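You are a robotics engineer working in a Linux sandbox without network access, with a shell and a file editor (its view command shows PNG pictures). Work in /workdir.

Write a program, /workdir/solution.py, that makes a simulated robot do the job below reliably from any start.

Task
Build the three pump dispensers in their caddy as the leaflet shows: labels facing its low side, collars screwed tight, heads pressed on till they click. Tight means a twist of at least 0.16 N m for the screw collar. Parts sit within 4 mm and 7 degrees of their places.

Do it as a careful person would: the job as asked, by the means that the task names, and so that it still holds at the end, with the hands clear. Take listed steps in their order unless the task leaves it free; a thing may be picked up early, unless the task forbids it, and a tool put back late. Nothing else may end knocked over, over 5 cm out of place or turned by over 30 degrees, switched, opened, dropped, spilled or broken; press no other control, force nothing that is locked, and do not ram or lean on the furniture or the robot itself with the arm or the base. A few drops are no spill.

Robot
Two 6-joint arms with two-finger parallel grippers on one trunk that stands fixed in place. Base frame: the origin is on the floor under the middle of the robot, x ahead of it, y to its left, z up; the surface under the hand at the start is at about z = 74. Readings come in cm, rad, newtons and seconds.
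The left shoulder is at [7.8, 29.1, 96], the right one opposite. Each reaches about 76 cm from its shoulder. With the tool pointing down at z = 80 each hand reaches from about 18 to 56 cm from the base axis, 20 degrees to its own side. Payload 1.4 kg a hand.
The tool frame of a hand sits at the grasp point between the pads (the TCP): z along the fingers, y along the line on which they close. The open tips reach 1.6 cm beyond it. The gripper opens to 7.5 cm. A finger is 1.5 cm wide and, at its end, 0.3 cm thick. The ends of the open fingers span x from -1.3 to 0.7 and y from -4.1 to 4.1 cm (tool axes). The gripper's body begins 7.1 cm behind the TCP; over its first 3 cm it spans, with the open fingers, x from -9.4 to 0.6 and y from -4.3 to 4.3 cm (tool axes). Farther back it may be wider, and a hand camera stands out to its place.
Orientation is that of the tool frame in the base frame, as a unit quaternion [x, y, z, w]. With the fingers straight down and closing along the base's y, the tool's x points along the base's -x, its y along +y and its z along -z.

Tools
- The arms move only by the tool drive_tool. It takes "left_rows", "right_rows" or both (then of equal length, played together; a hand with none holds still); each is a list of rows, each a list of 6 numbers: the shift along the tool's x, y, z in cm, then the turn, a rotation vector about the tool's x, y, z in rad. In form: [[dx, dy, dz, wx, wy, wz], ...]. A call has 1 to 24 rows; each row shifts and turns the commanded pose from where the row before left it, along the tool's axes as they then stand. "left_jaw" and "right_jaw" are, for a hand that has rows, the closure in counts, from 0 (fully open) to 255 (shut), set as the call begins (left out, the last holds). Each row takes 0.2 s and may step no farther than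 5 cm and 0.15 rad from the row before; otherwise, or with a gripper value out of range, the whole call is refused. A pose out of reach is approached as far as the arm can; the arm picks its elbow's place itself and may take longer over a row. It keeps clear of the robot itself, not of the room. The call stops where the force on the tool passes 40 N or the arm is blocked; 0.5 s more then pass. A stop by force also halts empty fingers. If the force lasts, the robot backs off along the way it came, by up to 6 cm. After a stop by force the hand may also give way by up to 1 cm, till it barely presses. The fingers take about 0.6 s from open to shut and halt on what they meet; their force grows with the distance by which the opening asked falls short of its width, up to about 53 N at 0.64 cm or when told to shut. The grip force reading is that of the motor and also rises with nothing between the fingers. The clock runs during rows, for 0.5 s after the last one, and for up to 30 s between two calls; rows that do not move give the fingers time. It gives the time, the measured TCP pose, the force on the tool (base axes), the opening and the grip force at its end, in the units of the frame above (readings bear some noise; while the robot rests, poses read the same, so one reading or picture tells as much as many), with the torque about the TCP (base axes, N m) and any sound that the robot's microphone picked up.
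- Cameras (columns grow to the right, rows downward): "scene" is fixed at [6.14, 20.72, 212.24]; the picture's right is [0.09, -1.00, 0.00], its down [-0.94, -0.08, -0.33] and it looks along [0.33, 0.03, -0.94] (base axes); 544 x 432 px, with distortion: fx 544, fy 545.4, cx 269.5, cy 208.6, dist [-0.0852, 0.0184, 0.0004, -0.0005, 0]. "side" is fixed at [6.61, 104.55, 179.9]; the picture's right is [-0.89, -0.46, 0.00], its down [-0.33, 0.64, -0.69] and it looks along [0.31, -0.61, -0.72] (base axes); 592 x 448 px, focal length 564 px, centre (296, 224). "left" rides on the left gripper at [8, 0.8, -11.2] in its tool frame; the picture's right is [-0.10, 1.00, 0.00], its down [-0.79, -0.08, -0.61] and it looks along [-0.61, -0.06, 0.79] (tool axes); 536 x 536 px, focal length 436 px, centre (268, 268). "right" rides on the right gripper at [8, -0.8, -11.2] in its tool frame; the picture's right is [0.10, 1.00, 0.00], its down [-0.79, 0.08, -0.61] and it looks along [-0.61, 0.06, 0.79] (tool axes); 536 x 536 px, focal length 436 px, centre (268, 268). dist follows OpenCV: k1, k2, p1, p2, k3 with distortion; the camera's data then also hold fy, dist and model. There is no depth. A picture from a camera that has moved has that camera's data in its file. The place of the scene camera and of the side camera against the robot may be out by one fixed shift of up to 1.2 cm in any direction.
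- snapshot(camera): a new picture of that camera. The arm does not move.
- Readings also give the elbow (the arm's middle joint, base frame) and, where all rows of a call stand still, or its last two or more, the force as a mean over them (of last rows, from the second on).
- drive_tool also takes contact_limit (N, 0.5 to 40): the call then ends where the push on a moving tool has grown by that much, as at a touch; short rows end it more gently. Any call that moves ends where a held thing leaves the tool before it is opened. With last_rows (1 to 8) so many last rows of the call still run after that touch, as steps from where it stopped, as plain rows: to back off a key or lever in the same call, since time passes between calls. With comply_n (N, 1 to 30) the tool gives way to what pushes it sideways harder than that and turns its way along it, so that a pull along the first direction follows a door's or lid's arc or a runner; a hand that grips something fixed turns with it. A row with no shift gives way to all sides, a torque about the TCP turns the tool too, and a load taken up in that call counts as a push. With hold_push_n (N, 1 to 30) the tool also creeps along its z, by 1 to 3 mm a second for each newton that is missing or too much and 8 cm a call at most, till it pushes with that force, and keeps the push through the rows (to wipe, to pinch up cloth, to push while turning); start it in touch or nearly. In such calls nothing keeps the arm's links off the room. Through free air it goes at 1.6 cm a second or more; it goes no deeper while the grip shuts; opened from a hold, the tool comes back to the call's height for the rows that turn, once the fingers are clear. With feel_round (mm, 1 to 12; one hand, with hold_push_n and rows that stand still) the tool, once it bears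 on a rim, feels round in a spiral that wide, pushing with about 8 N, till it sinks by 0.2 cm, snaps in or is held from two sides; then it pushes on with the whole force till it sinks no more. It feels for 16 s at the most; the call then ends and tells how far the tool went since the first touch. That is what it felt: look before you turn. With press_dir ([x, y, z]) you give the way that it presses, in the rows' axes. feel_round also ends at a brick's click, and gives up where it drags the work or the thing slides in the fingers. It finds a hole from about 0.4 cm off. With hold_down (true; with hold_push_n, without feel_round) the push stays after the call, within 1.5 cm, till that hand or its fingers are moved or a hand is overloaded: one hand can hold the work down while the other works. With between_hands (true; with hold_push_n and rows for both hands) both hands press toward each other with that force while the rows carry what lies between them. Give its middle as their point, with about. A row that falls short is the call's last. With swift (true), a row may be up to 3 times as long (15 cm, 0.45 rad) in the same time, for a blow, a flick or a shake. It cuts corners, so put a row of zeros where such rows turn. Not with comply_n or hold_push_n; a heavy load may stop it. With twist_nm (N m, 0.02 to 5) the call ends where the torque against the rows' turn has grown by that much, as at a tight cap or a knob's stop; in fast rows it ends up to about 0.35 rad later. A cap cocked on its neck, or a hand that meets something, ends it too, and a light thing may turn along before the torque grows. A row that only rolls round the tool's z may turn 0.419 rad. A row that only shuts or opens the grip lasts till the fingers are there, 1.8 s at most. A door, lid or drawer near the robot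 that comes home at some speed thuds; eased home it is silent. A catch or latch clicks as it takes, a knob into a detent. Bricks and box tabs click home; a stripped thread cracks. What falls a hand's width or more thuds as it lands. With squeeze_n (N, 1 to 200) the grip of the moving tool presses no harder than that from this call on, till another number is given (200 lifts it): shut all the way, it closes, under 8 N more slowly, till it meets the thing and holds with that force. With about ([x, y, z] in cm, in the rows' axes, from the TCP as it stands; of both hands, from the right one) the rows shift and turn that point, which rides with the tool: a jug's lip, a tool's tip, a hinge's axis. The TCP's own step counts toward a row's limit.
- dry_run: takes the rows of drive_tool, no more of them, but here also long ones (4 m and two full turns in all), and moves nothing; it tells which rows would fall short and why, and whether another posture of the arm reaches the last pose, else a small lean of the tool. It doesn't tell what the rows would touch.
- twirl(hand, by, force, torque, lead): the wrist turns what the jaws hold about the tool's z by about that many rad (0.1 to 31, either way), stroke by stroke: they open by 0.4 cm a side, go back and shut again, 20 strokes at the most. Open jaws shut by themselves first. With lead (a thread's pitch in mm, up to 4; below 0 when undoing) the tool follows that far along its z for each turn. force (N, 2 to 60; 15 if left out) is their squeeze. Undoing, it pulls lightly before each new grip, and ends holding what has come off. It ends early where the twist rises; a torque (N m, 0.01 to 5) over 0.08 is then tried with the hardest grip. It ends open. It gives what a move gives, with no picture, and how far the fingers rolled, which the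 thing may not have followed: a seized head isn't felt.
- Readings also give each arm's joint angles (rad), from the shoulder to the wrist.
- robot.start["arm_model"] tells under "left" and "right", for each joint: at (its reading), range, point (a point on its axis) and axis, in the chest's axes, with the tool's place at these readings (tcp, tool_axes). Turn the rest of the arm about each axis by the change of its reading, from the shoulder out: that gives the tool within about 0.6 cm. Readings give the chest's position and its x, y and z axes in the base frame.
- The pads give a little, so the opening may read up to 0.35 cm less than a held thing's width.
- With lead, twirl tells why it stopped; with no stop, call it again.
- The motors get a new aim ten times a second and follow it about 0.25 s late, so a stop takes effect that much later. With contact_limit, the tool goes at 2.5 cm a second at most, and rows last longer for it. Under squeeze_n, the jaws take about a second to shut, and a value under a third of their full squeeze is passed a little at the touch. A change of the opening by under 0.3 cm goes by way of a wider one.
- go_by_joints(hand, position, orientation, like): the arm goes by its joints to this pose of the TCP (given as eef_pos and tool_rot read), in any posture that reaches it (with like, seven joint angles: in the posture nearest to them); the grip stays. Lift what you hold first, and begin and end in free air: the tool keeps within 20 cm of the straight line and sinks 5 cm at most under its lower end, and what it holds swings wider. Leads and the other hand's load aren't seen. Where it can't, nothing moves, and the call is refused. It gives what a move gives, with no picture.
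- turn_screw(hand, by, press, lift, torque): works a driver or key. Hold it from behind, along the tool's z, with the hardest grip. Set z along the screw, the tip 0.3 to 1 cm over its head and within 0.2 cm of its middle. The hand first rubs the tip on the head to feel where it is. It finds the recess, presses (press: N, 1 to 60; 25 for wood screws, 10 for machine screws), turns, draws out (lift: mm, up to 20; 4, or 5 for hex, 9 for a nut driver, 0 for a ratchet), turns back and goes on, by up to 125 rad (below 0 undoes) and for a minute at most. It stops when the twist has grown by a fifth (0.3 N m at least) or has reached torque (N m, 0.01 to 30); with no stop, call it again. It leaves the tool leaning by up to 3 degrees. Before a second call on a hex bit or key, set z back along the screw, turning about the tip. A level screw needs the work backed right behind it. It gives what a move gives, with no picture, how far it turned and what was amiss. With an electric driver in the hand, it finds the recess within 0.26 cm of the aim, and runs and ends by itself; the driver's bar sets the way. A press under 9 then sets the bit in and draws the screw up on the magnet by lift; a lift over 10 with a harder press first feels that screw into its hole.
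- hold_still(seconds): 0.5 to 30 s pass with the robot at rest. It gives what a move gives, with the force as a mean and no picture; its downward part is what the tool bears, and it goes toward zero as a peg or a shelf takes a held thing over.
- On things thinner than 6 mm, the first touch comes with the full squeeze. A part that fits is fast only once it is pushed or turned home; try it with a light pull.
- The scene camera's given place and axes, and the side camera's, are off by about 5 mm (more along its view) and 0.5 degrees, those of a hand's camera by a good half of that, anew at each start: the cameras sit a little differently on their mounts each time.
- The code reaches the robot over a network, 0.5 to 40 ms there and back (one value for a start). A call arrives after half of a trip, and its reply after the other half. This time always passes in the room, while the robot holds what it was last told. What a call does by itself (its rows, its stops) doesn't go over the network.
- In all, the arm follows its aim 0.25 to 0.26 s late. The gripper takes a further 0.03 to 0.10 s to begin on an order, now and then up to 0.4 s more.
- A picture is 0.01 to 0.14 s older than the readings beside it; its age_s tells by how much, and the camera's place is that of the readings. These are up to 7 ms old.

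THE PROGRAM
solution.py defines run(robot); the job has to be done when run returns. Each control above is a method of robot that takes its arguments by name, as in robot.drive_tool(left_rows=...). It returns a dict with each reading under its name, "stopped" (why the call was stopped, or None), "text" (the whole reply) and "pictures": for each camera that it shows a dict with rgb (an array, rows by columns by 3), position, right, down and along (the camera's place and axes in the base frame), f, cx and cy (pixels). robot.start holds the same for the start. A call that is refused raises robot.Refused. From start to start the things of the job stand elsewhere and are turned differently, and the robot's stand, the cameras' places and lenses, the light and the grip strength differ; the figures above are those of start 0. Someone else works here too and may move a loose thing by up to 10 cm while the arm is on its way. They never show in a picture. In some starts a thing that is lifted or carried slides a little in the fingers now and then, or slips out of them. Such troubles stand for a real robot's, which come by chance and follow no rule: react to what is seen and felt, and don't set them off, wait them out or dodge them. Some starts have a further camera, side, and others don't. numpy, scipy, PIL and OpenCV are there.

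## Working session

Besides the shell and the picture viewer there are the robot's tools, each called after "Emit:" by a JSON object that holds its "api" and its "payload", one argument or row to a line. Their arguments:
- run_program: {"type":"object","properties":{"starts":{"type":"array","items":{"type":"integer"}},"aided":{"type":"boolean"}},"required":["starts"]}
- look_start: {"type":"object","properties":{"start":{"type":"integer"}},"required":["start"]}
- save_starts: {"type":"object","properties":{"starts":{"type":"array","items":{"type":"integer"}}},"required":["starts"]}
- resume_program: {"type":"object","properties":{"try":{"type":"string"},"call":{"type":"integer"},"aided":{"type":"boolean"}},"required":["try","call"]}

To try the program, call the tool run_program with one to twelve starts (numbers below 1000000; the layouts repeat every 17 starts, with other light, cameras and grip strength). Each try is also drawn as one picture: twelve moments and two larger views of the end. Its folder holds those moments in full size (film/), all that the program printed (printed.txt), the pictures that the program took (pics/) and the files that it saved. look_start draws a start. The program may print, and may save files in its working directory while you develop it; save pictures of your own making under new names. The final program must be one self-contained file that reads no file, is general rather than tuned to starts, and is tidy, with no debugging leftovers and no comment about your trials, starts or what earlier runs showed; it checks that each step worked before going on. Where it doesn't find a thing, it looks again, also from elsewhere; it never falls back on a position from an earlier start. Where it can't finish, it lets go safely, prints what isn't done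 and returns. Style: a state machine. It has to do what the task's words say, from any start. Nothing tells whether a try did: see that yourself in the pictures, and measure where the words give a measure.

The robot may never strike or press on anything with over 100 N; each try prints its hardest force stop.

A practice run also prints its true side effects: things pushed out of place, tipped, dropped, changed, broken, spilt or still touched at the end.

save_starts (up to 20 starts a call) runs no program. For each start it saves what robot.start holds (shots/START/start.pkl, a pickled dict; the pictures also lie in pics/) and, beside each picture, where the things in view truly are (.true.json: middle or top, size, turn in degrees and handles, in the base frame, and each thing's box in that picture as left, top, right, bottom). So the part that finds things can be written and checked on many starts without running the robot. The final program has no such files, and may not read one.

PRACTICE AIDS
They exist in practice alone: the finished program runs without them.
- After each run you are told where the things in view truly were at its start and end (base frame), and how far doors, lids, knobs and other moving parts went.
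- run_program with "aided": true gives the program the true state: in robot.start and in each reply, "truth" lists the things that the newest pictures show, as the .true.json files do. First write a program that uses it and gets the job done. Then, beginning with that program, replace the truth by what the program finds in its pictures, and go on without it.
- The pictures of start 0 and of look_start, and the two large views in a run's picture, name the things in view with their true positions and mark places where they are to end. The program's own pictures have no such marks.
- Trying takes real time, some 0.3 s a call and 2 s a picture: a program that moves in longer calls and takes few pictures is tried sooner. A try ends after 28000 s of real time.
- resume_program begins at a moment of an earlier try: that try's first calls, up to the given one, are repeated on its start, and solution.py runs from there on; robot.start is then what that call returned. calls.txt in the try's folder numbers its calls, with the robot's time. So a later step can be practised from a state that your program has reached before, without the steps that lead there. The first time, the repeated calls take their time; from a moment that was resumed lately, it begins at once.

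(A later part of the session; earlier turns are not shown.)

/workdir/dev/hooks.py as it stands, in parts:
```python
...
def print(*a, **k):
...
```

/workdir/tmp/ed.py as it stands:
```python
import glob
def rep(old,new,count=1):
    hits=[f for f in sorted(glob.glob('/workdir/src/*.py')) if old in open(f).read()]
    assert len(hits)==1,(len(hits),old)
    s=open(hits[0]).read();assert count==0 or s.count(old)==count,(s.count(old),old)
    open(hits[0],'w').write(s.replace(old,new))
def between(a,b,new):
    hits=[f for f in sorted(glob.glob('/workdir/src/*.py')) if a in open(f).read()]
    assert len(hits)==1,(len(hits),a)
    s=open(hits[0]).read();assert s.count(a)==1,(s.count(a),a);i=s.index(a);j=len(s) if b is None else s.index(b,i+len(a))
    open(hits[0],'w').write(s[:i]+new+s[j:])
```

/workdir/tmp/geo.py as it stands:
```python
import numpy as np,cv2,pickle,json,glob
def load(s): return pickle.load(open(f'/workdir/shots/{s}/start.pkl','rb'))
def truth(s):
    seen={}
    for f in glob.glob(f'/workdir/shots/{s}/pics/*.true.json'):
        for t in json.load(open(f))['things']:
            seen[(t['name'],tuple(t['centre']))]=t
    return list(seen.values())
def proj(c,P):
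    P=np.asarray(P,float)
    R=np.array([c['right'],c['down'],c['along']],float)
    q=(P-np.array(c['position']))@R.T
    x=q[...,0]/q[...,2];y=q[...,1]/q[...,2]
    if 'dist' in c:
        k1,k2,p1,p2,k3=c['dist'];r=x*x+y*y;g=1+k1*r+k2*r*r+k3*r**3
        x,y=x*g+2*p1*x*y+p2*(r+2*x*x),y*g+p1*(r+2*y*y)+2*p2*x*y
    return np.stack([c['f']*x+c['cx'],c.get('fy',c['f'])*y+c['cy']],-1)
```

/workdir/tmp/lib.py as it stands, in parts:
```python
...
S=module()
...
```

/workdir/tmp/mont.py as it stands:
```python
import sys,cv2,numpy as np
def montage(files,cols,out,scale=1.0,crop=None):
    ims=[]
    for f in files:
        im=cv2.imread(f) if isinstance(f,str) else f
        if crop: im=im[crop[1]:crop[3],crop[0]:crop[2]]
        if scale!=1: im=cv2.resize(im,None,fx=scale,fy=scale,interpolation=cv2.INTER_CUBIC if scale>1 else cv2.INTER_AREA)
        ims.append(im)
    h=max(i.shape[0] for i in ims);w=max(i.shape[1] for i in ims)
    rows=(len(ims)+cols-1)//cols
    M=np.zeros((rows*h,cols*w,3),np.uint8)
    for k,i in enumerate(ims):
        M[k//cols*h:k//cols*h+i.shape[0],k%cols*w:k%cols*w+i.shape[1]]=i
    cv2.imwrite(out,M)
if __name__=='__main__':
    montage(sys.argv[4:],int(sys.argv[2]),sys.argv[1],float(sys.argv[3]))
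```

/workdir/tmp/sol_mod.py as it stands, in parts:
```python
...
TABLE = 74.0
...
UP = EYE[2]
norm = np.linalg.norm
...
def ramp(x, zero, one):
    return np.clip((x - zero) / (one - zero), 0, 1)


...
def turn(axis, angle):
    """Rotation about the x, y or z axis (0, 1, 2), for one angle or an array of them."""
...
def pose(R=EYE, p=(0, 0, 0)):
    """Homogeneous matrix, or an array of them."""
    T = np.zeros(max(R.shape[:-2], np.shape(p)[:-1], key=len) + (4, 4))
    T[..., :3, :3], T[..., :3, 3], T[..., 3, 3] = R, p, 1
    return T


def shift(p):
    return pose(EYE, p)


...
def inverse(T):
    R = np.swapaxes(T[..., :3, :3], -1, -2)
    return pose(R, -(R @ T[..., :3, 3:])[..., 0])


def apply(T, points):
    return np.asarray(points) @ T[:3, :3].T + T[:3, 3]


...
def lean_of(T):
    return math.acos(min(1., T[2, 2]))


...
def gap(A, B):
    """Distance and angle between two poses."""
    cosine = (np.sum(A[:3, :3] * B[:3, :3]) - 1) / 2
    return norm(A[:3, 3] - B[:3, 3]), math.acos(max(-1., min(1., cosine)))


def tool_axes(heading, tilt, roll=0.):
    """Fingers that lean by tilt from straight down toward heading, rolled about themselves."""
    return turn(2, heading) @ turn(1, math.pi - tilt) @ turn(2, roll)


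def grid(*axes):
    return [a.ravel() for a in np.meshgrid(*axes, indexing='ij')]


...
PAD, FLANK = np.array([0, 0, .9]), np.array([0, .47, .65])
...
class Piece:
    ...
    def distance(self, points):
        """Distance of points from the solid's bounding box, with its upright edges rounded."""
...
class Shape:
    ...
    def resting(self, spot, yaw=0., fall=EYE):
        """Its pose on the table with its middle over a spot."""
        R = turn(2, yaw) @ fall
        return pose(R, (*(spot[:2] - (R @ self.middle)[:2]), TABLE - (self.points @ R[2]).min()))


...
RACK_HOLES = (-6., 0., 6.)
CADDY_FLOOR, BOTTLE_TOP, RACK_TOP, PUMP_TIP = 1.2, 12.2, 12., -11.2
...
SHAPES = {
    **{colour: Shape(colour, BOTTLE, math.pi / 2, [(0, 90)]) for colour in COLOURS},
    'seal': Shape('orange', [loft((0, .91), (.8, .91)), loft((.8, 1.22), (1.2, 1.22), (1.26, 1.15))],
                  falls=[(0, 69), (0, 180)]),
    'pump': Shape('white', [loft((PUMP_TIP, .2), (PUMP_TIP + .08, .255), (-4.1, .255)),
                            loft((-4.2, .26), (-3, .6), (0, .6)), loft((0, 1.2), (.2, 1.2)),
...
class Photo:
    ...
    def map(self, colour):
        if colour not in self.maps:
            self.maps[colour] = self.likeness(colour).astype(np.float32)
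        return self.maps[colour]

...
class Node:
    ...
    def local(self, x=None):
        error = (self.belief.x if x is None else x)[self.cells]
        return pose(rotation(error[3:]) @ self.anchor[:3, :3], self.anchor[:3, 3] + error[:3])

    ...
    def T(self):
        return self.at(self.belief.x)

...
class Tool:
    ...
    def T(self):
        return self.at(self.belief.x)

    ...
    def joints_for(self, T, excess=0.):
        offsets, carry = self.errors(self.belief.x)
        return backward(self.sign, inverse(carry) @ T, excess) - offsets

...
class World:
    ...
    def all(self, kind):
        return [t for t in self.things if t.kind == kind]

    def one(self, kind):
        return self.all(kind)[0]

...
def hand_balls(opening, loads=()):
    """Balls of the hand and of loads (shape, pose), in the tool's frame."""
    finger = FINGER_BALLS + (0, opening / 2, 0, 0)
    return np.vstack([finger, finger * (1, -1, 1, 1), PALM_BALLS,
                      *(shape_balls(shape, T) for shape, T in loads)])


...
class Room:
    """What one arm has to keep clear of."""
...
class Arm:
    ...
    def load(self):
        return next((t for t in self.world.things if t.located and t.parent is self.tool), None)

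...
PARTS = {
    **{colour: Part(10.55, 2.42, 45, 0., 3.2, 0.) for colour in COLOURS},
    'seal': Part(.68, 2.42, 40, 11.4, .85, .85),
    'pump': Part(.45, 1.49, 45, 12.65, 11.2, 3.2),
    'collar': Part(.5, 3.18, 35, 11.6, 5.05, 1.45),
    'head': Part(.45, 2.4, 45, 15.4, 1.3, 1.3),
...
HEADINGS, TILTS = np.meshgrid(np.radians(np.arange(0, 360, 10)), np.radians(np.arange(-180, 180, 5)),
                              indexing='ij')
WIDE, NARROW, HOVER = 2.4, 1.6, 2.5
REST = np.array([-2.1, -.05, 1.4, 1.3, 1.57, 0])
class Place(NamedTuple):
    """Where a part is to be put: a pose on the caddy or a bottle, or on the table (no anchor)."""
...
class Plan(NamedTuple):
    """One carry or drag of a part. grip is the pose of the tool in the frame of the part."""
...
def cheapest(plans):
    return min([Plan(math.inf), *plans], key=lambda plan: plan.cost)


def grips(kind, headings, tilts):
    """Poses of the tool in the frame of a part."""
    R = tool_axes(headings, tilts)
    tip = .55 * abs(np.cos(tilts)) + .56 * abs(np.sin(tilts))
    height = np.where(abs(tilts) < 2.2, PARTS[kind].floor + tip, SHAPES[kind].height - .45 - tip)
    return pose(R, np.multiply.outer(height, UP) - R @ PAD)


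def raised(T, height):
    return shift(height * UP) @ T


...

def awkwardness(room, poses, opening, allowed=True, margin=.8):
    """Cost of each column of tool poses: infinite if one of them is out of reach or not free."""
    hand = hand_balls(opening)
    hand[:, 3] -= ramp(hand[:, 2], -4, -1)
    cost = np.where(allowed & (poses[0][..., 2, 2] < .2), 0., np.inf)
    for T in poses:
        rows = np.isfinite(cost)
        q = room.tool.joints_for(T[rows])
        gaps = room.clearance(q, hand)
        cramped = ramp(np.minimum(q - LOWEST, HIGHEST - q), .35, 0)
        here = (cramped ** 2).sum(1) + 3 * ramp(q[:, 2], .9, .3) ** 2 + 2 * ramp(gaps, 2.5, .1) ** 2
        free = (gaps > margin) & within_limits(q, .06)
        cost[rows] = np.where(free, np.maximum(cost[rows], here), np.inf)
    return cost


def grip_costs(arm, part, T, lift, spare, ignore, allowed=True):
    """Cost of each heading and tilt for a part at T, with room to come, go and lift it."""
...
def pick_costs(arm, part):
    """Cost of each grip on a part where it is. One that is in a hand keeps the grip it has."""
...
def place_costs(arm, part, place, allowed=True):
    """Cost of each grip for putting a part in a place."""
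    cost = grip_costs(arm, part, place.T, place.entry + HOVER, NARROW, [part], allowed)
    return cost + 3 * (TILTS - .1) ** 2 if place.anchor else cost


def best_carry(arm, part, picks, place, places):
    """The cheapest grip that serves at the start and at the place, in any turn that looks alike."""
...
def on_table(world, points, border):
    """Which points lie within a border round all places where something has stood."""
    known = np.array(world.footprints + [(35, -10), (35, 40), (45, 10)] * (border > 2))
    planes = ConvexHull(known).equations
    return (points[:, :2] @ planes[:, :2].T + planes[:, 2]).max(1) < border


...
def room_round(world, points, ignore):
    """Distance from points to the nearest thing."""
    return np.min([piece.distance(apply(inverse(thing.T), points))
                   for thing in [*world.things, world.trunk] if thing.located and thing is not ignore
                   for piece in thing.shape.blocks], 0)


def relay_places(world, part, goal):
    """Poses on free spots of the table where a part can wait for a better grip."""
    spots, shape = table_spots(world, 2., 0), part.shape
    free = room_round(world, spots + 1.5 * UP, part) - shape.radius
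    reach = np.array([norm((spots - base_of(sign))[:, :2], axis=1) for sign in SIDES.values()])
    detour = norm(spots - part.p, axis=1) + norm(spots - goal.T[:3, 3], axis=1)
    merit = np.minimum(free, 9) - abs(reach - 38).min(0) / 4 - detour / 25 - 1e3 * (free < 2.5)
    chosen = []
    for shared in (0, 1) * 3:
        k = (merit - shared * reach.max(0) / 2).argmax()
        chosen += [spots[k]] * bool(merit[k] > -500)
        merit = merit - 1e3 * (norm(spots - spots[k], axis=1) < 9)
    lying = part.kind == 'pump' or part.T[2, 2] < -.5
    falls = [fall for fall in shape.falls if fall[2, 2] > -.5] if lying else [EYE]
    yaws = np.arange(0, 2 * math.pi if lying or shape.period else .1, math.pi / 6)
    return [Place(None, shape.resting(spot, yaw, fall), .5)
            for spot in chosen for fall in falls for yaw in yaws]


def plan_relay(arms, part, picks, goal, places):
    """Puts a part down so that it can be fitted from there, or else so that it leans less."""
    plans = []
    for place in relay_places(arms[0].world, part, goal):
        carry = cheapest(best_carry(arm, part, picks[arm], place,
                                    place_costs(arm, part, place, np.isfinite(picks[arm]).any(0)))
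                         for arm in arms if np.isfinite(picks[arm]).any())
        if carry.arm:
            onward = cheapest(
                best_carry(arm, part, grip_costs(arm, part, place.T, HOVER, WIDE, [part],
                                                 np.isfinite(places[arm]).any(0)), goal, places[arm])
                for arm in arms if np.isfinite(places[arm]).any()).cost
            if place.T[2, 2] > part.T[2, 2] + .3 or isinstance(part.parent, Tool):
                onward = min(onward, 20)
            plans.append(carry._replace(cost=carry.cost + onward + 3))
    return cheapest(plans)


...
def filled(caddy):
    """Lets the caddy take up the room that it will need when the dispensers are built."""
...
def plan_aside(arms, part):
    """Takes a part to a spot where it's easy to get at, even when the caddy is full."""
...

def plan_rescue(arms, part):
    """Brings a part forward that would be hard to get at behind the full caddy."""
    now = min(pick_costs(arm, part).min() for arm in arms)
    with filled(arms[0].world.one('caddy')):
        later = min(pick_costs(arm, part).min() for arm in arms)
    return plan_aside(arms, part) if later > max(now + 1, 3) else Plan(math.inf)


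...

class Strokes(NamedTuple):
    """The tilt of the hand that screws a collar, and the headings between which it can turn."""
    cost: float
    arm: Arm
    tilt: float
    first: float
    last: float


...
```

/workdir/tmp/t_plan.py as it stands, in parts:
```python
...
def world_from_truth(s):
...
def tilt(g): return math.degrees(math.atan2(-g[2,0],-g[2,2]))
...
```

View /workdir/tmp/m.png

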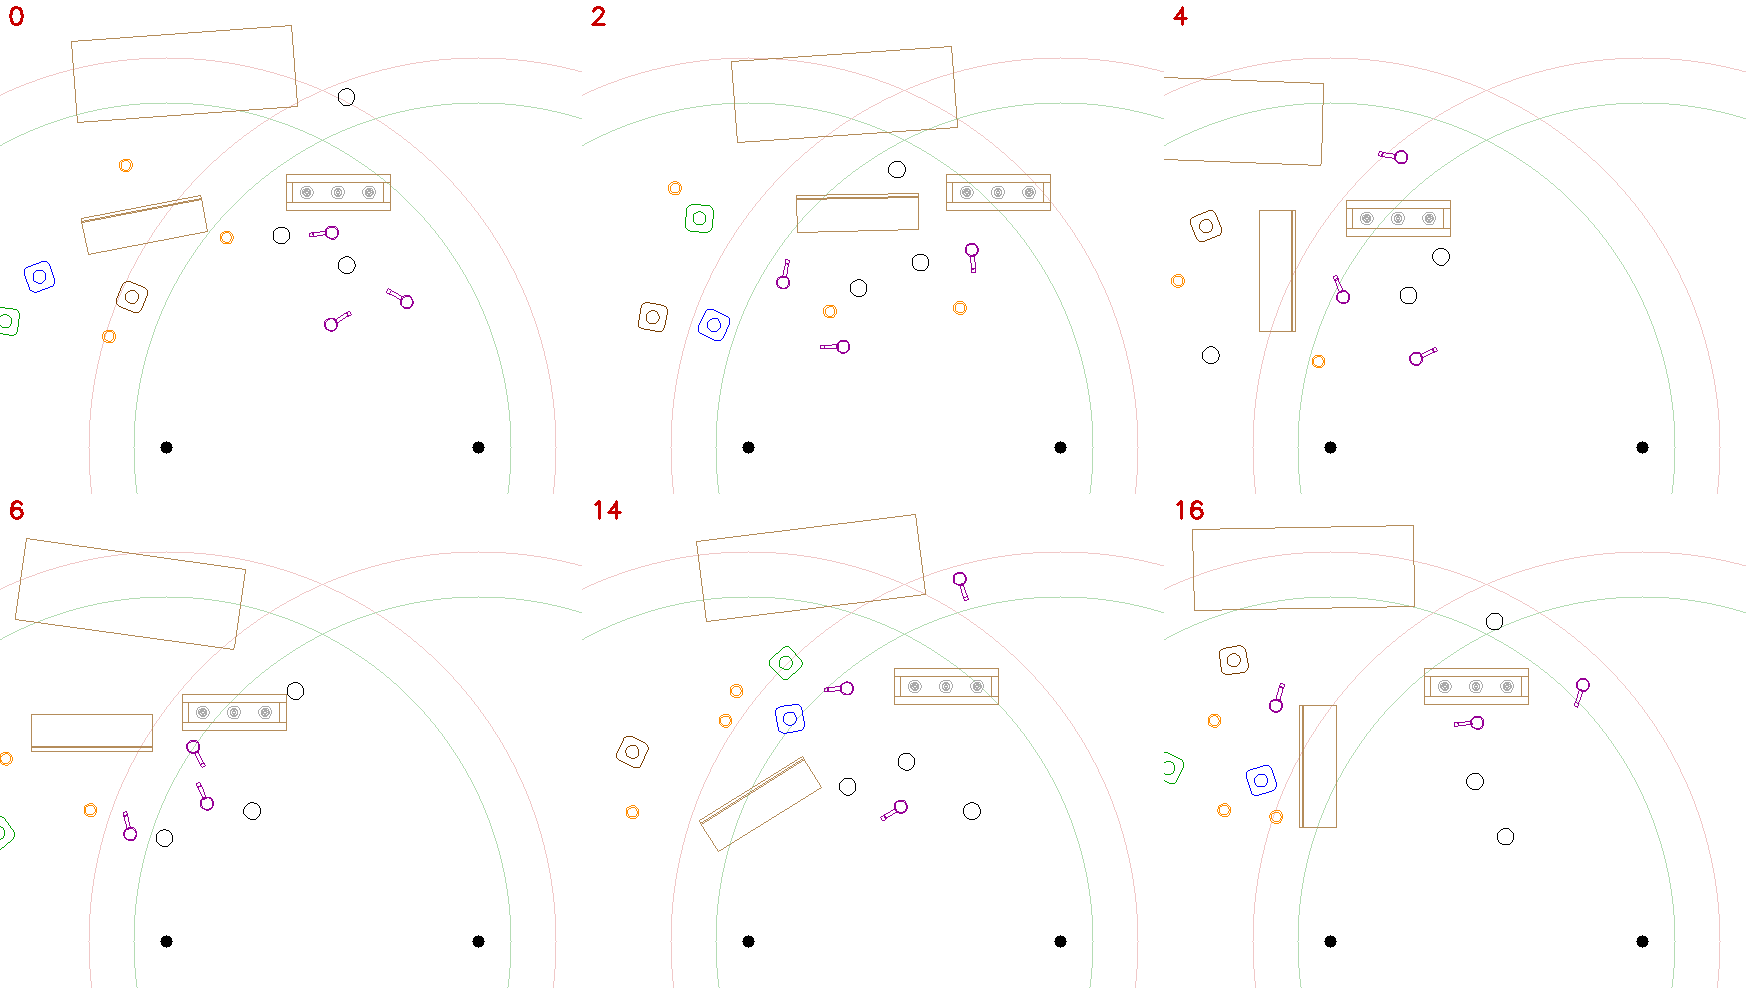

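```bash
cd /workdir/runs && for r in 017_start17 017_start21 017_start23 017_start27 017_start31 017_start32 017_start33 017_start19; do echo "#### $r"; grep -E "PRINT|== drag|RELAY" $r/log.txt | cut -c1-150 | head -16; done; cat ../tmp/score.py | head -30
```

```text
#### 017_start17
[505 1786s] == approach collar of the blue bottle right cost 6.77 tilt -54 [73.49 -4.13 73.99] RELAY [ 70.73 -12.7   73.99] 
[512 1819s] == drag collar of the blue bottle 
[512 1819s] PRINT collar of the blue bottle: a pose is out of reach of the right arm
[514 1821s] PRINT collar of the blue bottle: a pose is out of reach of the right arm
[516 1836s] == approach collar of the blue bottle right cost 9.92 tilt -54 [73.56 -4.13 73.99] RELAY [ 70.79 -12.7   73.99] 
[519 1847s] == drag collar of the blue bottle 
[522 1852s] PRINT collar of the blue bottle: a pose is out of reach of the right arm
[527 1878s] == approach collar of the blue bottle right cost 26.58 tilt 62 [73.58 -4.08 73.99] RELAY [69.3  -1.51 73.99] 
[530 1888s] == drag collar of the blue bottle 
[541 1918s] == approach collar of the blue bottle right cost 16.96 tilt -54 [73.3  -4.27 74.  ] RELAY [71.77 -9.02 74.  ] 
[545 1929s] == drag collar of the blue bottle 
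[558 1957s] == approach collar of the blue bottle right cost 15.96 tilt -54 [73.38 -4.25 74.  ] RELAY [71.85 -9.   74.  ] 
[564 1986s] == approach collar of the blue bottle right cost 16.83 tilt -54 [73.39 -4.25 74.  ] RELAY [71.85 -9.01 74.  ] 
[567 1995s] == drag collar of the blue bottle 
[572 2005s] PRINT collar of the blue bottle: the collar is no longer where it was
[581 2036s] == approach collar of the blue bottle right cost 13.35 tilt -57 [73.22 -4.47 73.99] RELAY [ 69.53 -15.89  73.99] 
#### 017_start21
[678 2424s] == approach head of the blue bottle left cost 7.86 tilt -31 [61.55 16.29 74.  ] RELAY [57.27 18.87 74.  ] 
[681 2439s] == drag head of the blue bottle 
[692 2479s] PRINT head of the blue bottle: no hand can take it
[694 2505s] PRINT head of the blue bottle: no hand can take it
[696 2535s] PRINT head of the blue bottle: no hand can take it
[698 2577s] PRINT head of the blue bottle: no hand can take it
[700 2600s] PRINT head of the blue bottle: no hand can take it
[702 2622s] PRINT head of the blue bottle: no hand can take it
[704 2648s] PRINT head of the blue bottle: no hand can take it
[706 2675s] PRINT head of the blue bottle: no hand can take it
[708 2696s] PRINT head of the blue bottle: no hand can take it
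[710 2723s] PRINT head of the blue bottle: no hand can take it
[712 2744s] PRINT head of the blue bottle: no hand can take it
[714 2767s] PRINT head of the blue bottle: no hand can take it
[716 2786s] PRINT head of the blue bottle: no hand can take it
[718 2806s] PRINT head of the blue bottle: no hand can take it
#### 017_start23
[76 300s] == approach blue bottle left cost 6.52 tilt -74 [58.27 87.44 74.01] RELAY [60.25 80.73 74.01] 
[80 316s] == drag blue bottle 
[90 328s] PRINT blue bottle: a pose is out of reach of the left arm
[95 353s] PRINT blue bottle: no hand can take it
[97 383s] PRINT blue bottle: no hand can take it
[99 411s] PRINT blue bottle: no hand can take it
[101 444s] PRINT blue bottle: no hand can take it
[103 470s] PRINT blue bottle: no hand can take it
[105 502s] == approach blue bottle left cost 8.52 tilt -74 [58.56 87.36 74.02] RELAY [61.12 78.73 74.02] 
[108 515s] == drag blue bottle 
[111 521s] PRINT blue bottle: a pose is out of reach of the left arm
[116 544s] PRINT blue bottle: no hand can take it
[118 568s] PRINT blue bottle: no hand can take it
[120 589s] PRINT blue bottle: no hand can take it
[122 610s] PRINT blue bottle: no hand can take it
[124 633s] PRINT blue bottle: no hand can take it
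#### 017_start27
[20 154s] == approach green bottle left cost 1.13 tilt -30 [19.08 31.76 74.  ] RELAY [40.    4.45 74.  ] 
[34 180s] PRINT green bottle: the fingers did not close on the head
[39 216s] == approach green bottle left cost 3.45 tilt -30 [19.09 31.75 74.01] RELAY [39.23  2.66 74.  ] 
[54 237s] PRINT green bottle: the fingers did not close on the head
[59 262s] == approach green bottle left cost 4.24 tilt -30 [19.1  31.73 74.01] RELAY [24.66 56.77 74.  ] 
[73 283s] PRINT green bottle: the fingers did not close on the head
[78 309s] == approach green bottle left cost 9.51 tilt -30 [19.11 31.73 74.01] RELAY [24.66 55.23 74.  ] 
[93 329s] PRINT green bottle: the fingers did not close on the head
[98 349s] == approach green bottle left cost 9.70 tilt -30 [19.11 31.74 74.01] RELAY [26.77 10.66 74.  ] 
[112 368s] PRINT green bottle: the fingers did not close on the head
[117 399s] == approach green bottle left cost 12.48 tilt -30 [19.12 31.75 74.01] RELAY [39.23  2.66 74.  ] 
[132 425s] PRINT green bottle: the fingers did not close on the head
[137 444s] == approach green bottle left cost 13.37 tilt -30 [19.12 31.75 74.01] RELAY [24.66 56.77 74.  ] 
[152 470s] PRINT green bottle: the fingers did not close on the head
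[164 504s] PRINT green bottle: the left arm was stopped: stopped in row 18 (left hand): the arm was blocked (hand on something outside); the commanded
[169 513s] PRINT green bottle: the left arm was stopped: stopped in row 5 (left hand): the force on the tool passed its limit at 49 N (the readings ar
#### 017_start31
[686 2436s] PRINT head of the blue bottle: no hand can take it
[688 2450s] PRINT head of the blue bottle: no hand can take it
[690 2464s] PRINT head of the blue bottle: no hand can take it
[692 2485s] PRINT head of the blue bottle: no hand can take it
[694 2501s] PRINT head of the blue bottle: no hand can take it
[696 2516s] PRINT head of the blue bottle: no hand can take it
[698 2537s] PRINT head of the blue bottle: no hand can take it
[700 2552s] PRINT head of the blue bottle: no hand can take it
[702 2569s] PRINT head of the blue bottle: no hand can take it
[704 2587s] PRINT head of the blue bottle: no hand can take it
[706 2611s] PRINT head of the blue bottle: no hand can take it
[708 2637s] PRINT head of the blue bottle: no hand can take it
[710 2652s] PRINT head of the blue bottle: no hand can take it
[712 2666s] PRINT head of the blue bottle: no hand can take it
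[712 2666s] PRINT Not done: head of the blue bottle.
#### 017_start32
[16 116s] == approach green bottle left cost 0.57 tilt 30 [59.26 20.19 74.  ] RELAY [32. 16. 74.] 
[683 2429s] == approach head of the brown bottle right cost 4.16 tilt 40 [ 44.31 -15.63  73.98] RELAY [34.   18.45 74.  ] 
[742 2668s] == approach head of the blue bottle left cost 2.42 tilt 37 [56.81 12.21 74.  ] RELAY [57.66 17.14 74.  ] 
[745 2681s] == drag head of the blue bottle 
[757 2709s] == approach head of the blue bottle left cost 4.63 tilt 15 [57.62 16.59 74.01] RELAY [33.23  2.66 74.  ] 
[813 2860s] PRINT All three dispensers are built.
#### 017_start33
[517 1841s] == approach collar of the blue bottle right cost 14.91 tilt 74 [67.49 -1.6  74.  ] RELAY [62.91 -6.9  74.  ] 
[524 1870s] == drag collar of the blue bottle 
[529 1878s] PRINT collar of the blue bottle: the collar is no longer where it was
[534 1899s] == approach collar of the blue bottle right cost 17.23 tilt 51 [67.34 -1.77 73.99] RELAY [70.51 -5.63 73.99] 
[537 1910s] == drag collar of the blue bottle 
[551 1947s] == approach collar of the blue bottle right cost 7.11 tilt 60 [69.38 -3.39 73.99] RELAY [ 64.97 -11.24  73.99] 
[554 1958s] == drag collar of the blue bottle 
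[567 1983s] == approach collar of the blue bottle right cost 6.12 tilt 40 [ 64.86 -10.34  73.99] RELAY [36.  0. 74.] 
[724 2580s] == approach head of the brown bottle right cost 4.21 tilt 40 [ 55.09 -18.5   73.99] RELAY [35.34  4.77 74.  ] 
[821 2900s] PRINT All three dispensers are built.
#### 017_start19
[258 849s] PRINT pump of the brown bottle: the pump slipped out of the right hand
[287 940s] PRINT pump of the brown bottle: it missed its way in
[397 1338s] PRINT pump of the blue bottle: found nothing to go on with
[412 1382s] PRINT pump of the blue bottle: the right arm is held back
[482 1670s] PRINT pump of the blue bottle: found nothing to go on with
[567 2014s] PRINT pump of the blue bottle: found nothing to go on with
[844 3013s] PRINT Not done: pump of the blue bottle, collar of the blue bottle, head of the blue bottle.
import sys,pickle,math,numpy as np
def wrap(a,p=360): return (a+p/2)%p-p/2
def verdict(T):
    cad=next(t for t in T if t['name']=='caddy');y=math.radians(cad['yaw']);R=np.array([[math.cos(y),math.sin(y)],[-math.sin(y),math.cos(y)]]);o=[]
    for c,x in zip(('green','brown','blue'),(-8,0,8)):
        def near(name,dy=0):
            L=[(R@(np.array(t['centre'][:2])-cad['centre'][:2])-(x,dy),t) for t in T if t['name']==name]
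            return min(L,key=lambda a:np.linalg.norm(a[0])) if L else (np.array([99,99]),dict(yaw=0,centre=[0,0,0]))
        e,t=near(c+' bottle');s='%s (%.1f,%.1f) %+.0f'%(c[:2],*e,wrap(t['yaw']-cad['yaw'],180))
        e,t=near('screw collar');s+=' col%.1f'%t['centre'][2] if np.linalg.norm(e)<2 else ' NOCOL'
        e,t=near('pump head',-1.55);s+=' head%.1f %+.0f t%s'%(t['centre'][2],wrap(t['yaw']-cad['yaw']),t.get('tilt',0)) if np.linalg.norm(e)<4 else ' NOHEAD'
        o.append(s)
    return ' | '.join(o)
if __name__=='__main__':
  for run in sys.argv[1:]:
    f=open(run+'/rec.pkl','rb');last={}
    def upd(T):
        for n in {t['name'] for t in T}:
            new=[t for t in T if t['name']==n]
            last[n]=new+[t for t in last.get(n,[]) if all(np.linalg.norm(np.subtract(t['centre'],u['centre']))>3.5 for u in new)][:3]
    upd(pickle.load(f).get('truth',[]))
    try:
        while 1: upd(pickle.load(f)[2].get('truth') or [])
    except EOFError: pass
    print(run[-11:],verdict([t for L in last.values() for t in L]))
```

```bash
cd /workdir && cp -r src src_v18 && cd tmp && cat > e9.py <<'E'
from ed import *
between('def awkwardness(room','    cost = np.where(allowed','''def awkwardness(room, poses, opening, allowed=True, margin=.8, loads=()):
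    """Cost of each column of tool poses: infinite if one of them is out of reach or not free."""
    hand = hand_balls(opening, loads)
    hand[:, 3] -= ramp(hand[:, 2], -4, -1)
''')
rep('''    return cost + 3 * (TILTS - .1) ** 2 if place.anchor else cost
''','''    return cost + (3 * (TILTS - .1) ** 2 if place.anchor else 8 * (1 - place.T[2, 2]))
''')
between('def relay_places','    spots, shape = table_spots','''def rack_places(world):
    """The free holes of the rack."""
    rack, pumps = world.one('rack'), [pump for pump in world.all('pump') if pump.located]
    holes = [Place(rack, shift((x, 0, RACK_TOP)), PARTS['pump'].entry) for x in RACK_HOLES]
    return [hole for hole in holes if rack.located
            and not any(pump.parent is rack and gap(pump.T, hole.T)[0] < 3 for pump in pumps)]


def relay_places(world, part, goal):
    """Poses on free spots of the table, or in the rack, where a part can wait for a better grip."""
''')
rep('''    return [Place(None, shape.resting(spot, yaw, fall), .5)
            for spot in chosen for fall in falls for yaw in yaws]
''','''    places = [Place(None, shape.resting(spot, yaw, fall), .5)
              for spot in chosen for fall in falls for yaw in yaws]
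    return places + (rack_places(world) if part.kind == 'pump' else [])
''')
rep('''best_carry(arm, part, grip_costs(arm, part, place.T, HOVER, WIDE, [part],
                                                 np.isfinite(places[arm]).any(0)), goal, places[arm])''',
'''best_carry(arm, part, grip_costs(arm, part, place.T, place.entry + 2, WIDE, [part],
                                                 np.isfinite(places[arm]).any(0)), goal, places[arm])''')
between('def plan_rescue','class Strokes','''def trouble(arms, part, move=0 * UP):
    """Cost of the tenth best grip on a part, or on the part after a move, beside a full caddy."""
    with filled(arms[0].world.one('caddy')):
        costs = [grip_costs(arm, part, shift(move) @ part.T, HOVER, WIDE, [part]) for arm in arms]
    return np.sort(costs, axis=None)[9]


def drag_moves(arms, part):
    """Free straight ways that bring a part nearer to where it's easy to grip, and what is left."""
    world, ways = arms[0].world, turn(2, np.arange(0, 6.2, .2))[..., 0]
    moves = np.vstack([length * ways for length in (4, 7, 10, 14, 18, 23)])
    shares = np.linspace(.3, 1.1, 10)[:, None]
    moves = np.reshape([move for move in moves[on_table(world, part.middle + moves, 2)]
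                        if room_round(world, part.middle + shares * move, part).min()
                        > part.shape.radius + .5], (-1, 3))
    costs = np.array([3 * trouble(arms, part, move) for move in moves])
    now, *left = [np.min(costs + norm(moves - move, axis=1), initial=np.inf)
                  for move in (0 * UP, *moves)]
    return [(move, cost) for move, cost in zip(moves, left) if cost < now - 2]


def flank_starts(part):
    """Poses in which the flank of the shut fingers lies on a part's top edge.

    Gives them with the ways in which they pull, their leeway to pull askew, and their costs. The
    fingers reach over the part and bear on its far edge, so that it can't tip.
    """
    top = apply(part.T, part.shape.middle * (1, 0, 1))
    top[2] = apply(part.T, part.shape.points)[:, 2].max()
    R = tool_axes(*grid(np.arange(0, 6.28, .09), np.arange(.14, 1.3, .05), np.arange(-2.2, 2.3, .1)))
    lower = np.c_[np.ones(len(R)), -np.sign(R[:, 2, 1]), np.ones(len(R))]
    normals = (R @ (lower * (0, .985, .17))[..., None])[..., 0]
    ways, down = normals * (1, 1, 0) / norm(normals[:, :2], axis=1)[:, None], -normals[:, 2]
    edge = top - ways * PARTS[part.kind].width / 2
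    costs = 2 * (ways * R[..., 0]).sum(1) ** 2 + 2 * ramp(down, .5, .1)
    return (pose(R, edge - (R @ (lower * FLANK)[..., None])[..., 0]), ways,
            .07 + .25 * ramp(down, .6, .85) * (part.kind != 'seal'),
            np.where((down > .1) & (down < .97), costs, np.inf))


def rake_starts(part):
    """The same for a pump whose tube stands beside a part, to push it where fingers can't."""
    headings, sides, leans, spins = grid(np.arange(0, 6.2, .2), np.arange(0, 6.2, .79),
                                         (.05, .25, .45, .65), np.arange(0, 6.2, .3))
    R = turn(2, sides) @ turn(1, leans) @ turn(2, spins + .04 * sides - sides)
    ways, middle = turn(2, headings)[..., 0], apply(part.T, part.shape.middle * (1, 0, 1))
    tips = middle - ways * (PARTS[part.kind].width / 2 + RAKE_GAP) - R[..., 2]
    tips[:, 2] = middle[2] - .25 * (middle[2] - TABLE)
    free = np.min([piece.distance(apply(inverse(part.T), tips + UP * height))
                   for piece in part.shape.pieces for height in (0, .8)], 0) > .9
    return pose(R, tips - PUMP_TIP * R[..., 2]), ways, .01, np.where(free, 2 * leans ** 2, np.inf)


def plan_drag(arm, part, moves, pump=None):
    """Draws a part along the table with the fingers, or with a pump that lies so in the hand.

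    The plan's grip is the pose of the hand, or of the pump, against the part's position.
    """
    probes, ways, leeway, costs = flank_starts(part) if pump is None else rake_starts(part)
    starts, hand = probes, dict(opening=0, margin=.15)
    if pump is not None:
        starts = probes @ inverse(pump)
        hand = dict(opening=PARTS['pump'].width, margin=1., loads=[(SHAPES['pump'], pump)])
    room, plans = Room(arm, [part], False), []
    useful = np.any([1 - ways @ move / norm(move) < leeway for move, _ in moves], 0)
    costs = costs + awkwardness(room, [starts, raised(starts, 2), raised(starts, 4)],
                                allowed=useful & np.isfinite(costs), **hand)
    costs += part.failures * arm.random.uniform(0, 1, len(costs))
    for move, left in moves:
        askew = (1 - ways @ move / norm(move)) / leeway
        total = np.where(askew < 1, costs + 2 * askew, np.inf)
        rows = np.argsort(total)[:min(150, np.isfinite(total).sum())]
        if len(rows):
            poses = [shift(share * move) @ starts[rows] for share in (1, .75, .5, .25)]
            total = total[rows] + awkwardness(room, [*poses, raised(poses[0], 4)], **hand)
            plans.append(Plan(total.min() + left / 2 + norm(move) / 8, arm, part,
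                              shift(-part.p) @ probes[rows[total.argmin()]],
                              Place(None, shift(move) @ part.T, 0.)))
    return cheapest(plans)


def plan_borrow(arm, part, moves):
    """Takes a pump out of the rack with the grip that serves best for raking a part."""
    rack, plans = arm.world.one('rack'), []
    picks = {pump: pick_costs(arm, pump) for pump in arm.world.all('pump')
             if pump.located and pump.parent is rack}
    for column in np.flatnonzero(abs(TILTS[0] - .7) < .6)[::2] if picks else ():
        pump = min(picks, key=lambda pump: picks[pump][:, column].min())
        row = picks[pump][:, column].argmin()
        if np.isfinite(picks[pump][row, column]):
            grip = grips('pump', HEADINGS[row, column], TILTS[row, column])
            cost = picks[pump][row, column] + plan_drag(arm, part, moves, inverse(grip)).cost
            plans.append(Plan(cost + 2 * TILTS[row, column] ** 2, arm, pump, grip,
                              Place(rack, pump.local(), PARTS['pump'].entry)))
    return cheapest(plans)


def plan_fetch(arms, part):
    """Brings a part that is hard to grip to an easier spot, by the surest means at hand."""
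    holder = next((arm for arm in arms if arm.load), None)
    plan = Plan(math.inf) if holder else plan_aside(arms, part)
    if plan.cost < 4:
        return plan
    moves = drag_moves(arms, part)
    if holder or not moves:
        return plan_drag(holder, part, moves, holder.load.local()) if moves else plan
    plan = cheapest([plan, *(plan_drag(arm, part, moves) for arm in arms)])
    if plan.cost < 6:
        return plan
    return cheapest([plan, *(plan_borrow(arm, part, moves) for arm in arms)])


''')
rep('WIDE, NARROW, HOVER = 2.4, 1.6, 2.5','WIDE, NARROW, HOVER, RAKE_GAP = 2.4, 1.6, 2.5, 1.3')
E
python e9.py && cat > t_fetch.py <<'E'
from t_plan import *
def desc(p):
    if not p.arm: return 'none'
    k='borrow' if p.part.kind=='pump' else 'drag' if p.place.entry==0 else 'aside'
    s='%s %s %.1f'%(k,p.arm.side[0],p.cost)
    if k=='borrow': s+=' tilt %.0f'%tilt(p.grip)
    else: s+=' to %s'%p.place.T[:2,3]
    return s
if __name__=='__main__':
  for s in map(int,sys.argv[1:]):
    b=world_from_truth(s);w=b.world
    for t in w.things:
        if t.located and t.kind in('seal','collar','head'):
            tr=S.trouble(b.arms,t)
            if tr>2:
                t0=time.time();A=S.plan_aside(b.arms,t);o=['%d %s %s trouble %.1f'%(s,t.kind,t.p[:2],tr),desc(A)]
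                if A.cost>3:
                    mv=S.drag_moves(b.arms,t);o.append('moves %d %.0fs'%(len(mv),time.time()-t0))
                    if mv:
                        o+=[desc(S.plan_drag(a,t,mv)) for a in b.arms];o.append('%.0fs'%(time.time()-t0))
                        for a in b.arms:
                            p=S.plan_borrow(a,t,mv);o.append(desc(p))
                            if p.arm:
                                d=S.plan_drag(a,t,mv,S.inverse(p.grip));o.append('(%s lean %.0f q %s)'%(desc(d),math.degrees(S.lean_of(d.grip)),a.tool.joints_for(S.shift(t.p)@d.grip@p.grip)))
                print(*o,'%.0fs'%(time.time()-t0),sep=' | ',flush=True)
E
export OMP_NUM_THREADS=1 OPENBLAS_NUM_THREADS=1; (python t_fetch.py 0 1 2 3 4 5 6 7 8 > a.txt 2>&1 & sleep 2; python t_fetch.py 9 10 11 12 13 14 15 16 > b.txt 2>&1; wait); cat a.txt b.txt | cut -c1-400
```

```text
0 seal [60.2 37.8] trouble 2.4 | aside l 0.4 to [34. 10.] | 1s
0 collar [73.3 -4.6] trouble inf | none | moves 25 3s | none | drag r 17.5 to [69.53 -3.26] | 5s | borrow l 10.3 tilt 50 | (drag l 8.5 to [65.06  6.72] lean 26 q [ 0.37  1.31  0.75 -0.21  1.09 -0.19]) | borrow r 11.4 tilt 50 | (drag r 9.6 to [67.41  3.48] lean 26 q [ 0.1   1.26  0.8  -0.    0.62 -0.56]) | 16s
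2 collar [59.4  1.4] trouble inf | none | moves 12 2s | drag l 5.7 to [58.73 24.39] | drag r 15.8 to [58.49  5.3 ] | 7s | borrow l 7.5 tilt 60 | (drag l 5.1 to [58.73 24.39] lean 3 q [ 0.48  0.81  1.42 -0.07  1.32 -0.2 ]) | borrow r 6.9 tilt 30 | (drag r 6.0 to [58.73 24.39] lean 26 q [ 0.42  0.62  1.77 -0.19  1.45  0.14]) | 24s
3 collar [60.9 14.9] trouble inf | aside l 0.8 to [ 32. -12.] | 0s
4 head [61.76 16.37] trouble inf | aside l 1.1 to [41.34 21.23] | 3s
6 seal [39.6 92.9] trouble inf | none | moves 45 3s | drag l 11.5 to [38.37 89.09] | none | 4s | borrow l 5.5 tilt 20 | (drag l 5.0 to [44.71 75.64] lean 37 q [-0.98  1.17  0.75  0.41  1.69 -0.83]) | none | 18s
6 collar [54.1  5.2] trouble inf | aside r 2.3 to [40. 12.] | 0s
7 head [60.7  -0.83] trouble inf | aside l 1.3 to [37.23 -2.66] | 4s
10 head [19.42 32.33] trouble inf | none | moves 14 3s | drag l 1.8 to [22.96 30.48] | drag r 7.6 to [22.96 30.48] | 9s | borrow l 2.6 tilt 30 | (drag l 1.7 to [22.96 30.48] lean 14 q [ 0.06 -0.32  2.52  1.    2.04  1.17]) | borrow r 2.9 tilt 30 | (drag r 2.0 to [22.96 30.48] lean 26 q [ 1.19  0.99  1.    0.38  1.06 -0.02]) | 22s
11 head [58.65 12.67] trouble inf | aside l 0.7 to [29.23  7.34] | 3s
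13 seal [19.6 70.5] trouble inf | aside l 0.6 to [38. 24.] | 0s
13 head [32. 59.] trouble 2.3 | aside l 0.9 to [39.55 24.  ] | 3s
13 head [22.34 41.11] trouble 2.6 | aside l 1.1 to [38.   22.45] | 4s
14 head [54.61 11.05] trouble 2.3 | aside l 1.8 to [33.23 -4.66] | 5s
14 head [ 75.67 -10.62] trouble inf | none | moves 0 1s | 1s
15 seal [49.9 65.9] trouble inf | aside l 0.4 to [42. 30.] | 1s
15 collar [59.7 22.2] trouble inf | aside l 0.6 to [28. 10.] | 1s
15 head [57.28 14.  ] trouble inf | none | moves 0 1s | 1s
16 collar [67.5 -1.6] trouble inf | none | moves 21 5s | none | drag r 15.0 to [64.89 -4.63] | 8s | borrow l 5.5 tilt 40 | (drag l 4.3 to [62.27 20.8 ] lean 26 q [ 0.34  1.08  0.99  0.15  0.85 -0.73]) | borrow r 4.7 tilt 40 | (drag r 3.4 to [ 60.64 -13.8 ] lean 26 q [ 0.28  1.04  1.07  0.09  0.83 -0.67]) | 19s
16 head [48.01  1.75] trouble 2.7 | aside l 2.3 to [40.77 14.66] | 5s
```

```bash
cd /workdir && ls shots/14/pics | head && python tmp/mont.py tmp/m.png 3 1 shots/14/pics/000_scene.png shots/6/pics/000_scene.png shots/15/pics/000_scene.png && grep -c plan_fetch src/p7_plans.py
```

```text
000_left.json
000_left.png
000_left.true.json
000_right.json
000_right.png
000_right.true.json
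000_scene.json
000_scene.png
000_scene.true.json
000_side.json
1
```

View /workdir/tmp/m.png

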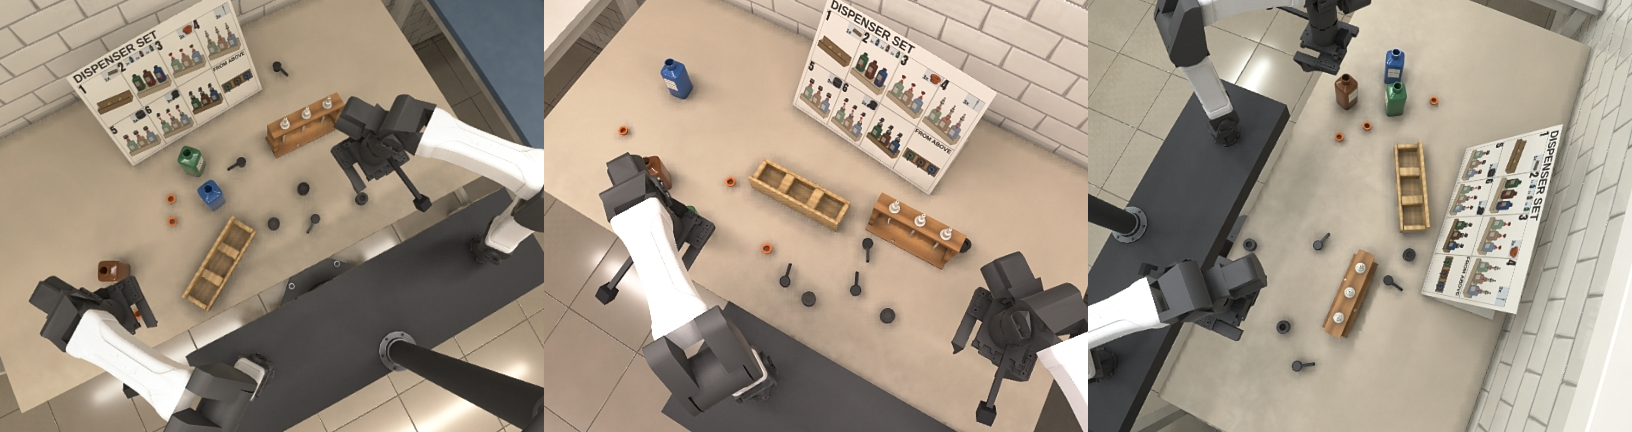

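```bash
cd /workdir/tmp && cat > e10.py <<'E'
from ed import *
between('def on_table','def table_spots','''def on_table(world, points, border):
    """Which points lie within a border round the span of all places where something has stood."""
    known = np.array(world.footprints + [(35, -10), (45, 40)] * (border > 5))
    return np.all((points[:, :2] > known.min(0) - border) & (points[:, :2] < known.max(0) + border), 1)


''')
between('    shares = np.linspace(.3, 1.1, 10)','    costs = np.array([3 * trouble','''    shares = np.linspace(0, 1.1, 12)[:, None]
    rooms = np.array([room_round(world, part.middle + shares * move, part) for move in moves])
    free = rooms.min(1) > np.minimum(part.shape.radius + .5, rooms[:, 0] - .3)
    moves = moves[free & on_table(world, part.middle + moves, 3)]
''')
E
python e10.py; export OMP_NUM_THREADS=1 OPENBLAS_NUM_THREADS=1; (python t_fetch.py 0 2 6 > a.txt 2>&1 & sleep 2; python t_fetch.py 14 15 16 > b.txt 2>&1; wait); cat a.txt b.txt | grep moves| cut -c1-400
```

```text
0 collar [73.3 -4.6] trouble inf | none | moves 41 5s | none | drag r 12.3 to [69.71 -6.37] | 7s | borrow l 7.4 tilt 40 | (drag l 6.2 to [ 70.23 -14.12] lean 37 q [ 0.23  1.23  0.9  -0.07  0.68 -0.76]) | borrow r 4.9 tilt 40 | (drag r 3.7 to [ 66.44 -16.8 ] lean 26 q [ 0.23  1.23  0.74  0.14  0.94 -0.42]) | 22s
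2 collar [59.4  1.4] trouble inf | none | moves 17 4s | drag l 5.7 to [58.73 24.39] | drag r 15.8 to [58.49  5.3 ] | 9s | borrow l 7.5 tilt 60 | (drag l 5.1 to [58.73 24.39] lean 3 q [ 0.48  0.81  1.42 -0.07  1.32 -0.2 ]) | borrow r 6.9 tilt 30 | (drag r 6.0 to [58.73 24.39] lean 26 q [ 0.42  0.62  1.77 -0.19  1.45  0.14]) | 32s
6 seal [39.6 92.9] trouble inf | none | moves 65 5s | drag l 9.6 to [36.99 89.87] | none | 7s | borrow l 4.7 tilt 20 | (drag l 4.1 to [27.05 86.7 ] lean 37 q [-1.11  1.08  0.92  0.33  1.7   1.04]) | none | 24s
14 head [ 75.67 -10.62] trouble inf | none | moves 0 3s | 3s
15 head [57.28 14.  ] trouble inf | none | moves 20 3s | none | none | 7s | borrow l 5.1 tilt 30 | (drag l 4.3 to [59.29 -8.92] lean 14 q [0.21 0.5  1.76 0.17 1.59 0.31]) | borrow r 6.5 tilt 40 | (drag r 5.3 to [59.29 -8.92] lean 26 q [0.66 1.04 0.93 0.34 1.65 0.7 ]) | 34s
16 collar [67.5 -1.6] trouble inf | none | moves 39 7s | none | drag r 14.0 to [64.89 -4.63] | 10s | borrow l 5.5 tilt 40 | (drag l 4.3 to [62.27 20.8 ] lean 26 q [ 0.34  1.08  0.99  0.15  0.85 -0.73]) | borrow r 4.3 tilt 40 | (drag r 3.1 to [ 63.2  -14.92] lean 26 q [ 0.29  1.02  1.11  0.07  0.84 -0.66]) | 27s
```

```bash
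cd /workdir/tmp && cat > t_h4.py <<'E'
from t_plan import *
s=int(sys.argv[1]);b=world_from_truth(s);w=b.world
t=max(w.all('head'),key=lambda t:t.p[0]);print(t.p,np.min(w.footprints,0),np.max(w.footprints,0))
for x in range(72,50,-2):
    print(x,' '.join('%4.1f'%min(99,S.trouble(b.arms,t,np.array([x,y,74])-t.p)) for y in range(24,-30,-3)))
E
export OMP_NUM_THREADS=1 OPENBLAS_NUM_THREADS=1; python t_h4.py 14 & sleep 1; python t_h4.py 15 > b.txt; wait; cat b.txt
```

```text
[ 75.67 -10.62  74.  ] [ 30.8 -13. ] [75.67 52.3 ]
72 99.0 99.0 99.0 99.0 99.0 99.0 99.0 99.0 99.0 99.0 99.0 99.0 99.0 99.0 99.0 99.0 99.0 99.0
70 99.0 99.0 99.0 99.0 99.0 99.0 99.0 99.0 99.0 99.0 99.0 99.0 99.0 99.0 99.0 99.0 99.0  0.9
68 99.0 99.0 99.0 99.0 99.0 99.0 99.0 99.0 99.0 99.0 99.0 99.0 99.0 99.0 99.0  0.7  0.5  0.5
66 99.0 99.0 99.0 99.0 99.0 99.0 99.0 99.0 99.0 99.0 99.0 99.0 99.0 99.0 99.0  0.6  0.4  0.4
64 99.0 99.0 99.0 99.0  0.6  1.2 99.0 99.0 99.0 99.0 99.0 99.0 99.0 99.0 99.0  0.8  0.3  0.3
62 99.0 99.0 99.0 99.0  0.4  0.7 99.0 99.0 99.0 99.0 99.0 99.0 99.0 99.0 99.0 99.0  0.3  0.3
60 99.0 99.0 99.0 99.0  0.3  0.6 99.0 99.0 99.0 99.0 99.0 99.0 99.0 99.0 99.0 99.0  0.4  0.3
58 99.0 99.0  1.7  1.2  0.3  0.5 99.0 99.0 99.0 99.0 99.0 99.0 99.0 99.0 99.0 99.0  0.9  0.3
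56 99.0 99.0 99.0  0.8  0.7  2.1 99.0 99.0 99.0 99.0 99.0 99.0 99.0 99.0 99.0 99.0  2.0  0.3
54 99.0 99.0 99.0  2.7  0.9 99.0 99.0 99.0 99.0 99.0 99.0 99.0 99.0 99.0 99.0 99.0  1.0  0.3
52 99.0 99.0 99.0 99.0  0.5  0.3  3.3 99.0 99.0 99.0 99.0 99.0 99.0 99.0 99.0  2.7  0.9  0.3
[57.28 14.   74.  ] [ 21.1 -13.7] [59.7 68.7]
72 99.0 99.0 99.0 99.0 99.0 99.0 99.0 99.0 99.0 99.0 99.0 99.0 99.0 99.0 99.0 99.0 99.0 99.0
70 99.0 99.0 99.0 99.0 99.0 99.0 99.0 99.0 99.0 99.0 99.0 99.0 99.0 99.0  2.2  1.2  1.1  0.7
68 99.0 99.0 99.0 99.0 99.0 99.0 99.0 99.0 99.0 99.0 99.0 99.0  2.4  1.1  0.8  0.5  0.5  0.5
66 99.0 99.0 99.0 99.0 99.0 99.0 99.0 99.0 99.0 99.0 99.0  2.1  0.8  0.5  0.5  0.4  0.4  0.3
64 99.0 99.0 99.0 99.0 99.0 99.0 99.0 99.0 99.0 99.0 99.0  2.2  0.8  0.4  0.3  0.3  0.3  0.3
62 99.0 99.0  0.9 99.0 99.0 99.0 99.0 99.0 99.0 99.0  2.4  1.0  0.5  0.4  0.3  0.3  0.3  0.3
60 99.0 99.0 99.0 99.0 99.0 99.0 99.0 99.0 99.0 99.0  2.2  0.5  0.4  0.3  0.3  0.3  0.3  0.3
58 99.0 99.0 99.0 99.0 99.0 99.0 99.0 99.0 99.0 99.0 99.0  0.6  0.3  0.3  0.3  0.3  0.3  0.3
56 99.0 99.0 99.0 99.0 99.0 99.0 99.0 99.0 99.0 99.0 99.0  0.5  0.3  0.3  0.3  0.3  0.3  0.3
54 99.0 99.0 99.0 99.0 99.0 99.0 99.0 99.0 99.0 99.0 99.0  0.7  0.3  0.3  0.3  0.3  0.3  0.3
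52 99.0 99.0 99.0 99.0 99.0 99.0 99.0 99.0 99.0 99.0 99.0  1.2  0.3  0.3  0.3  0.3  0.3  0.3
```

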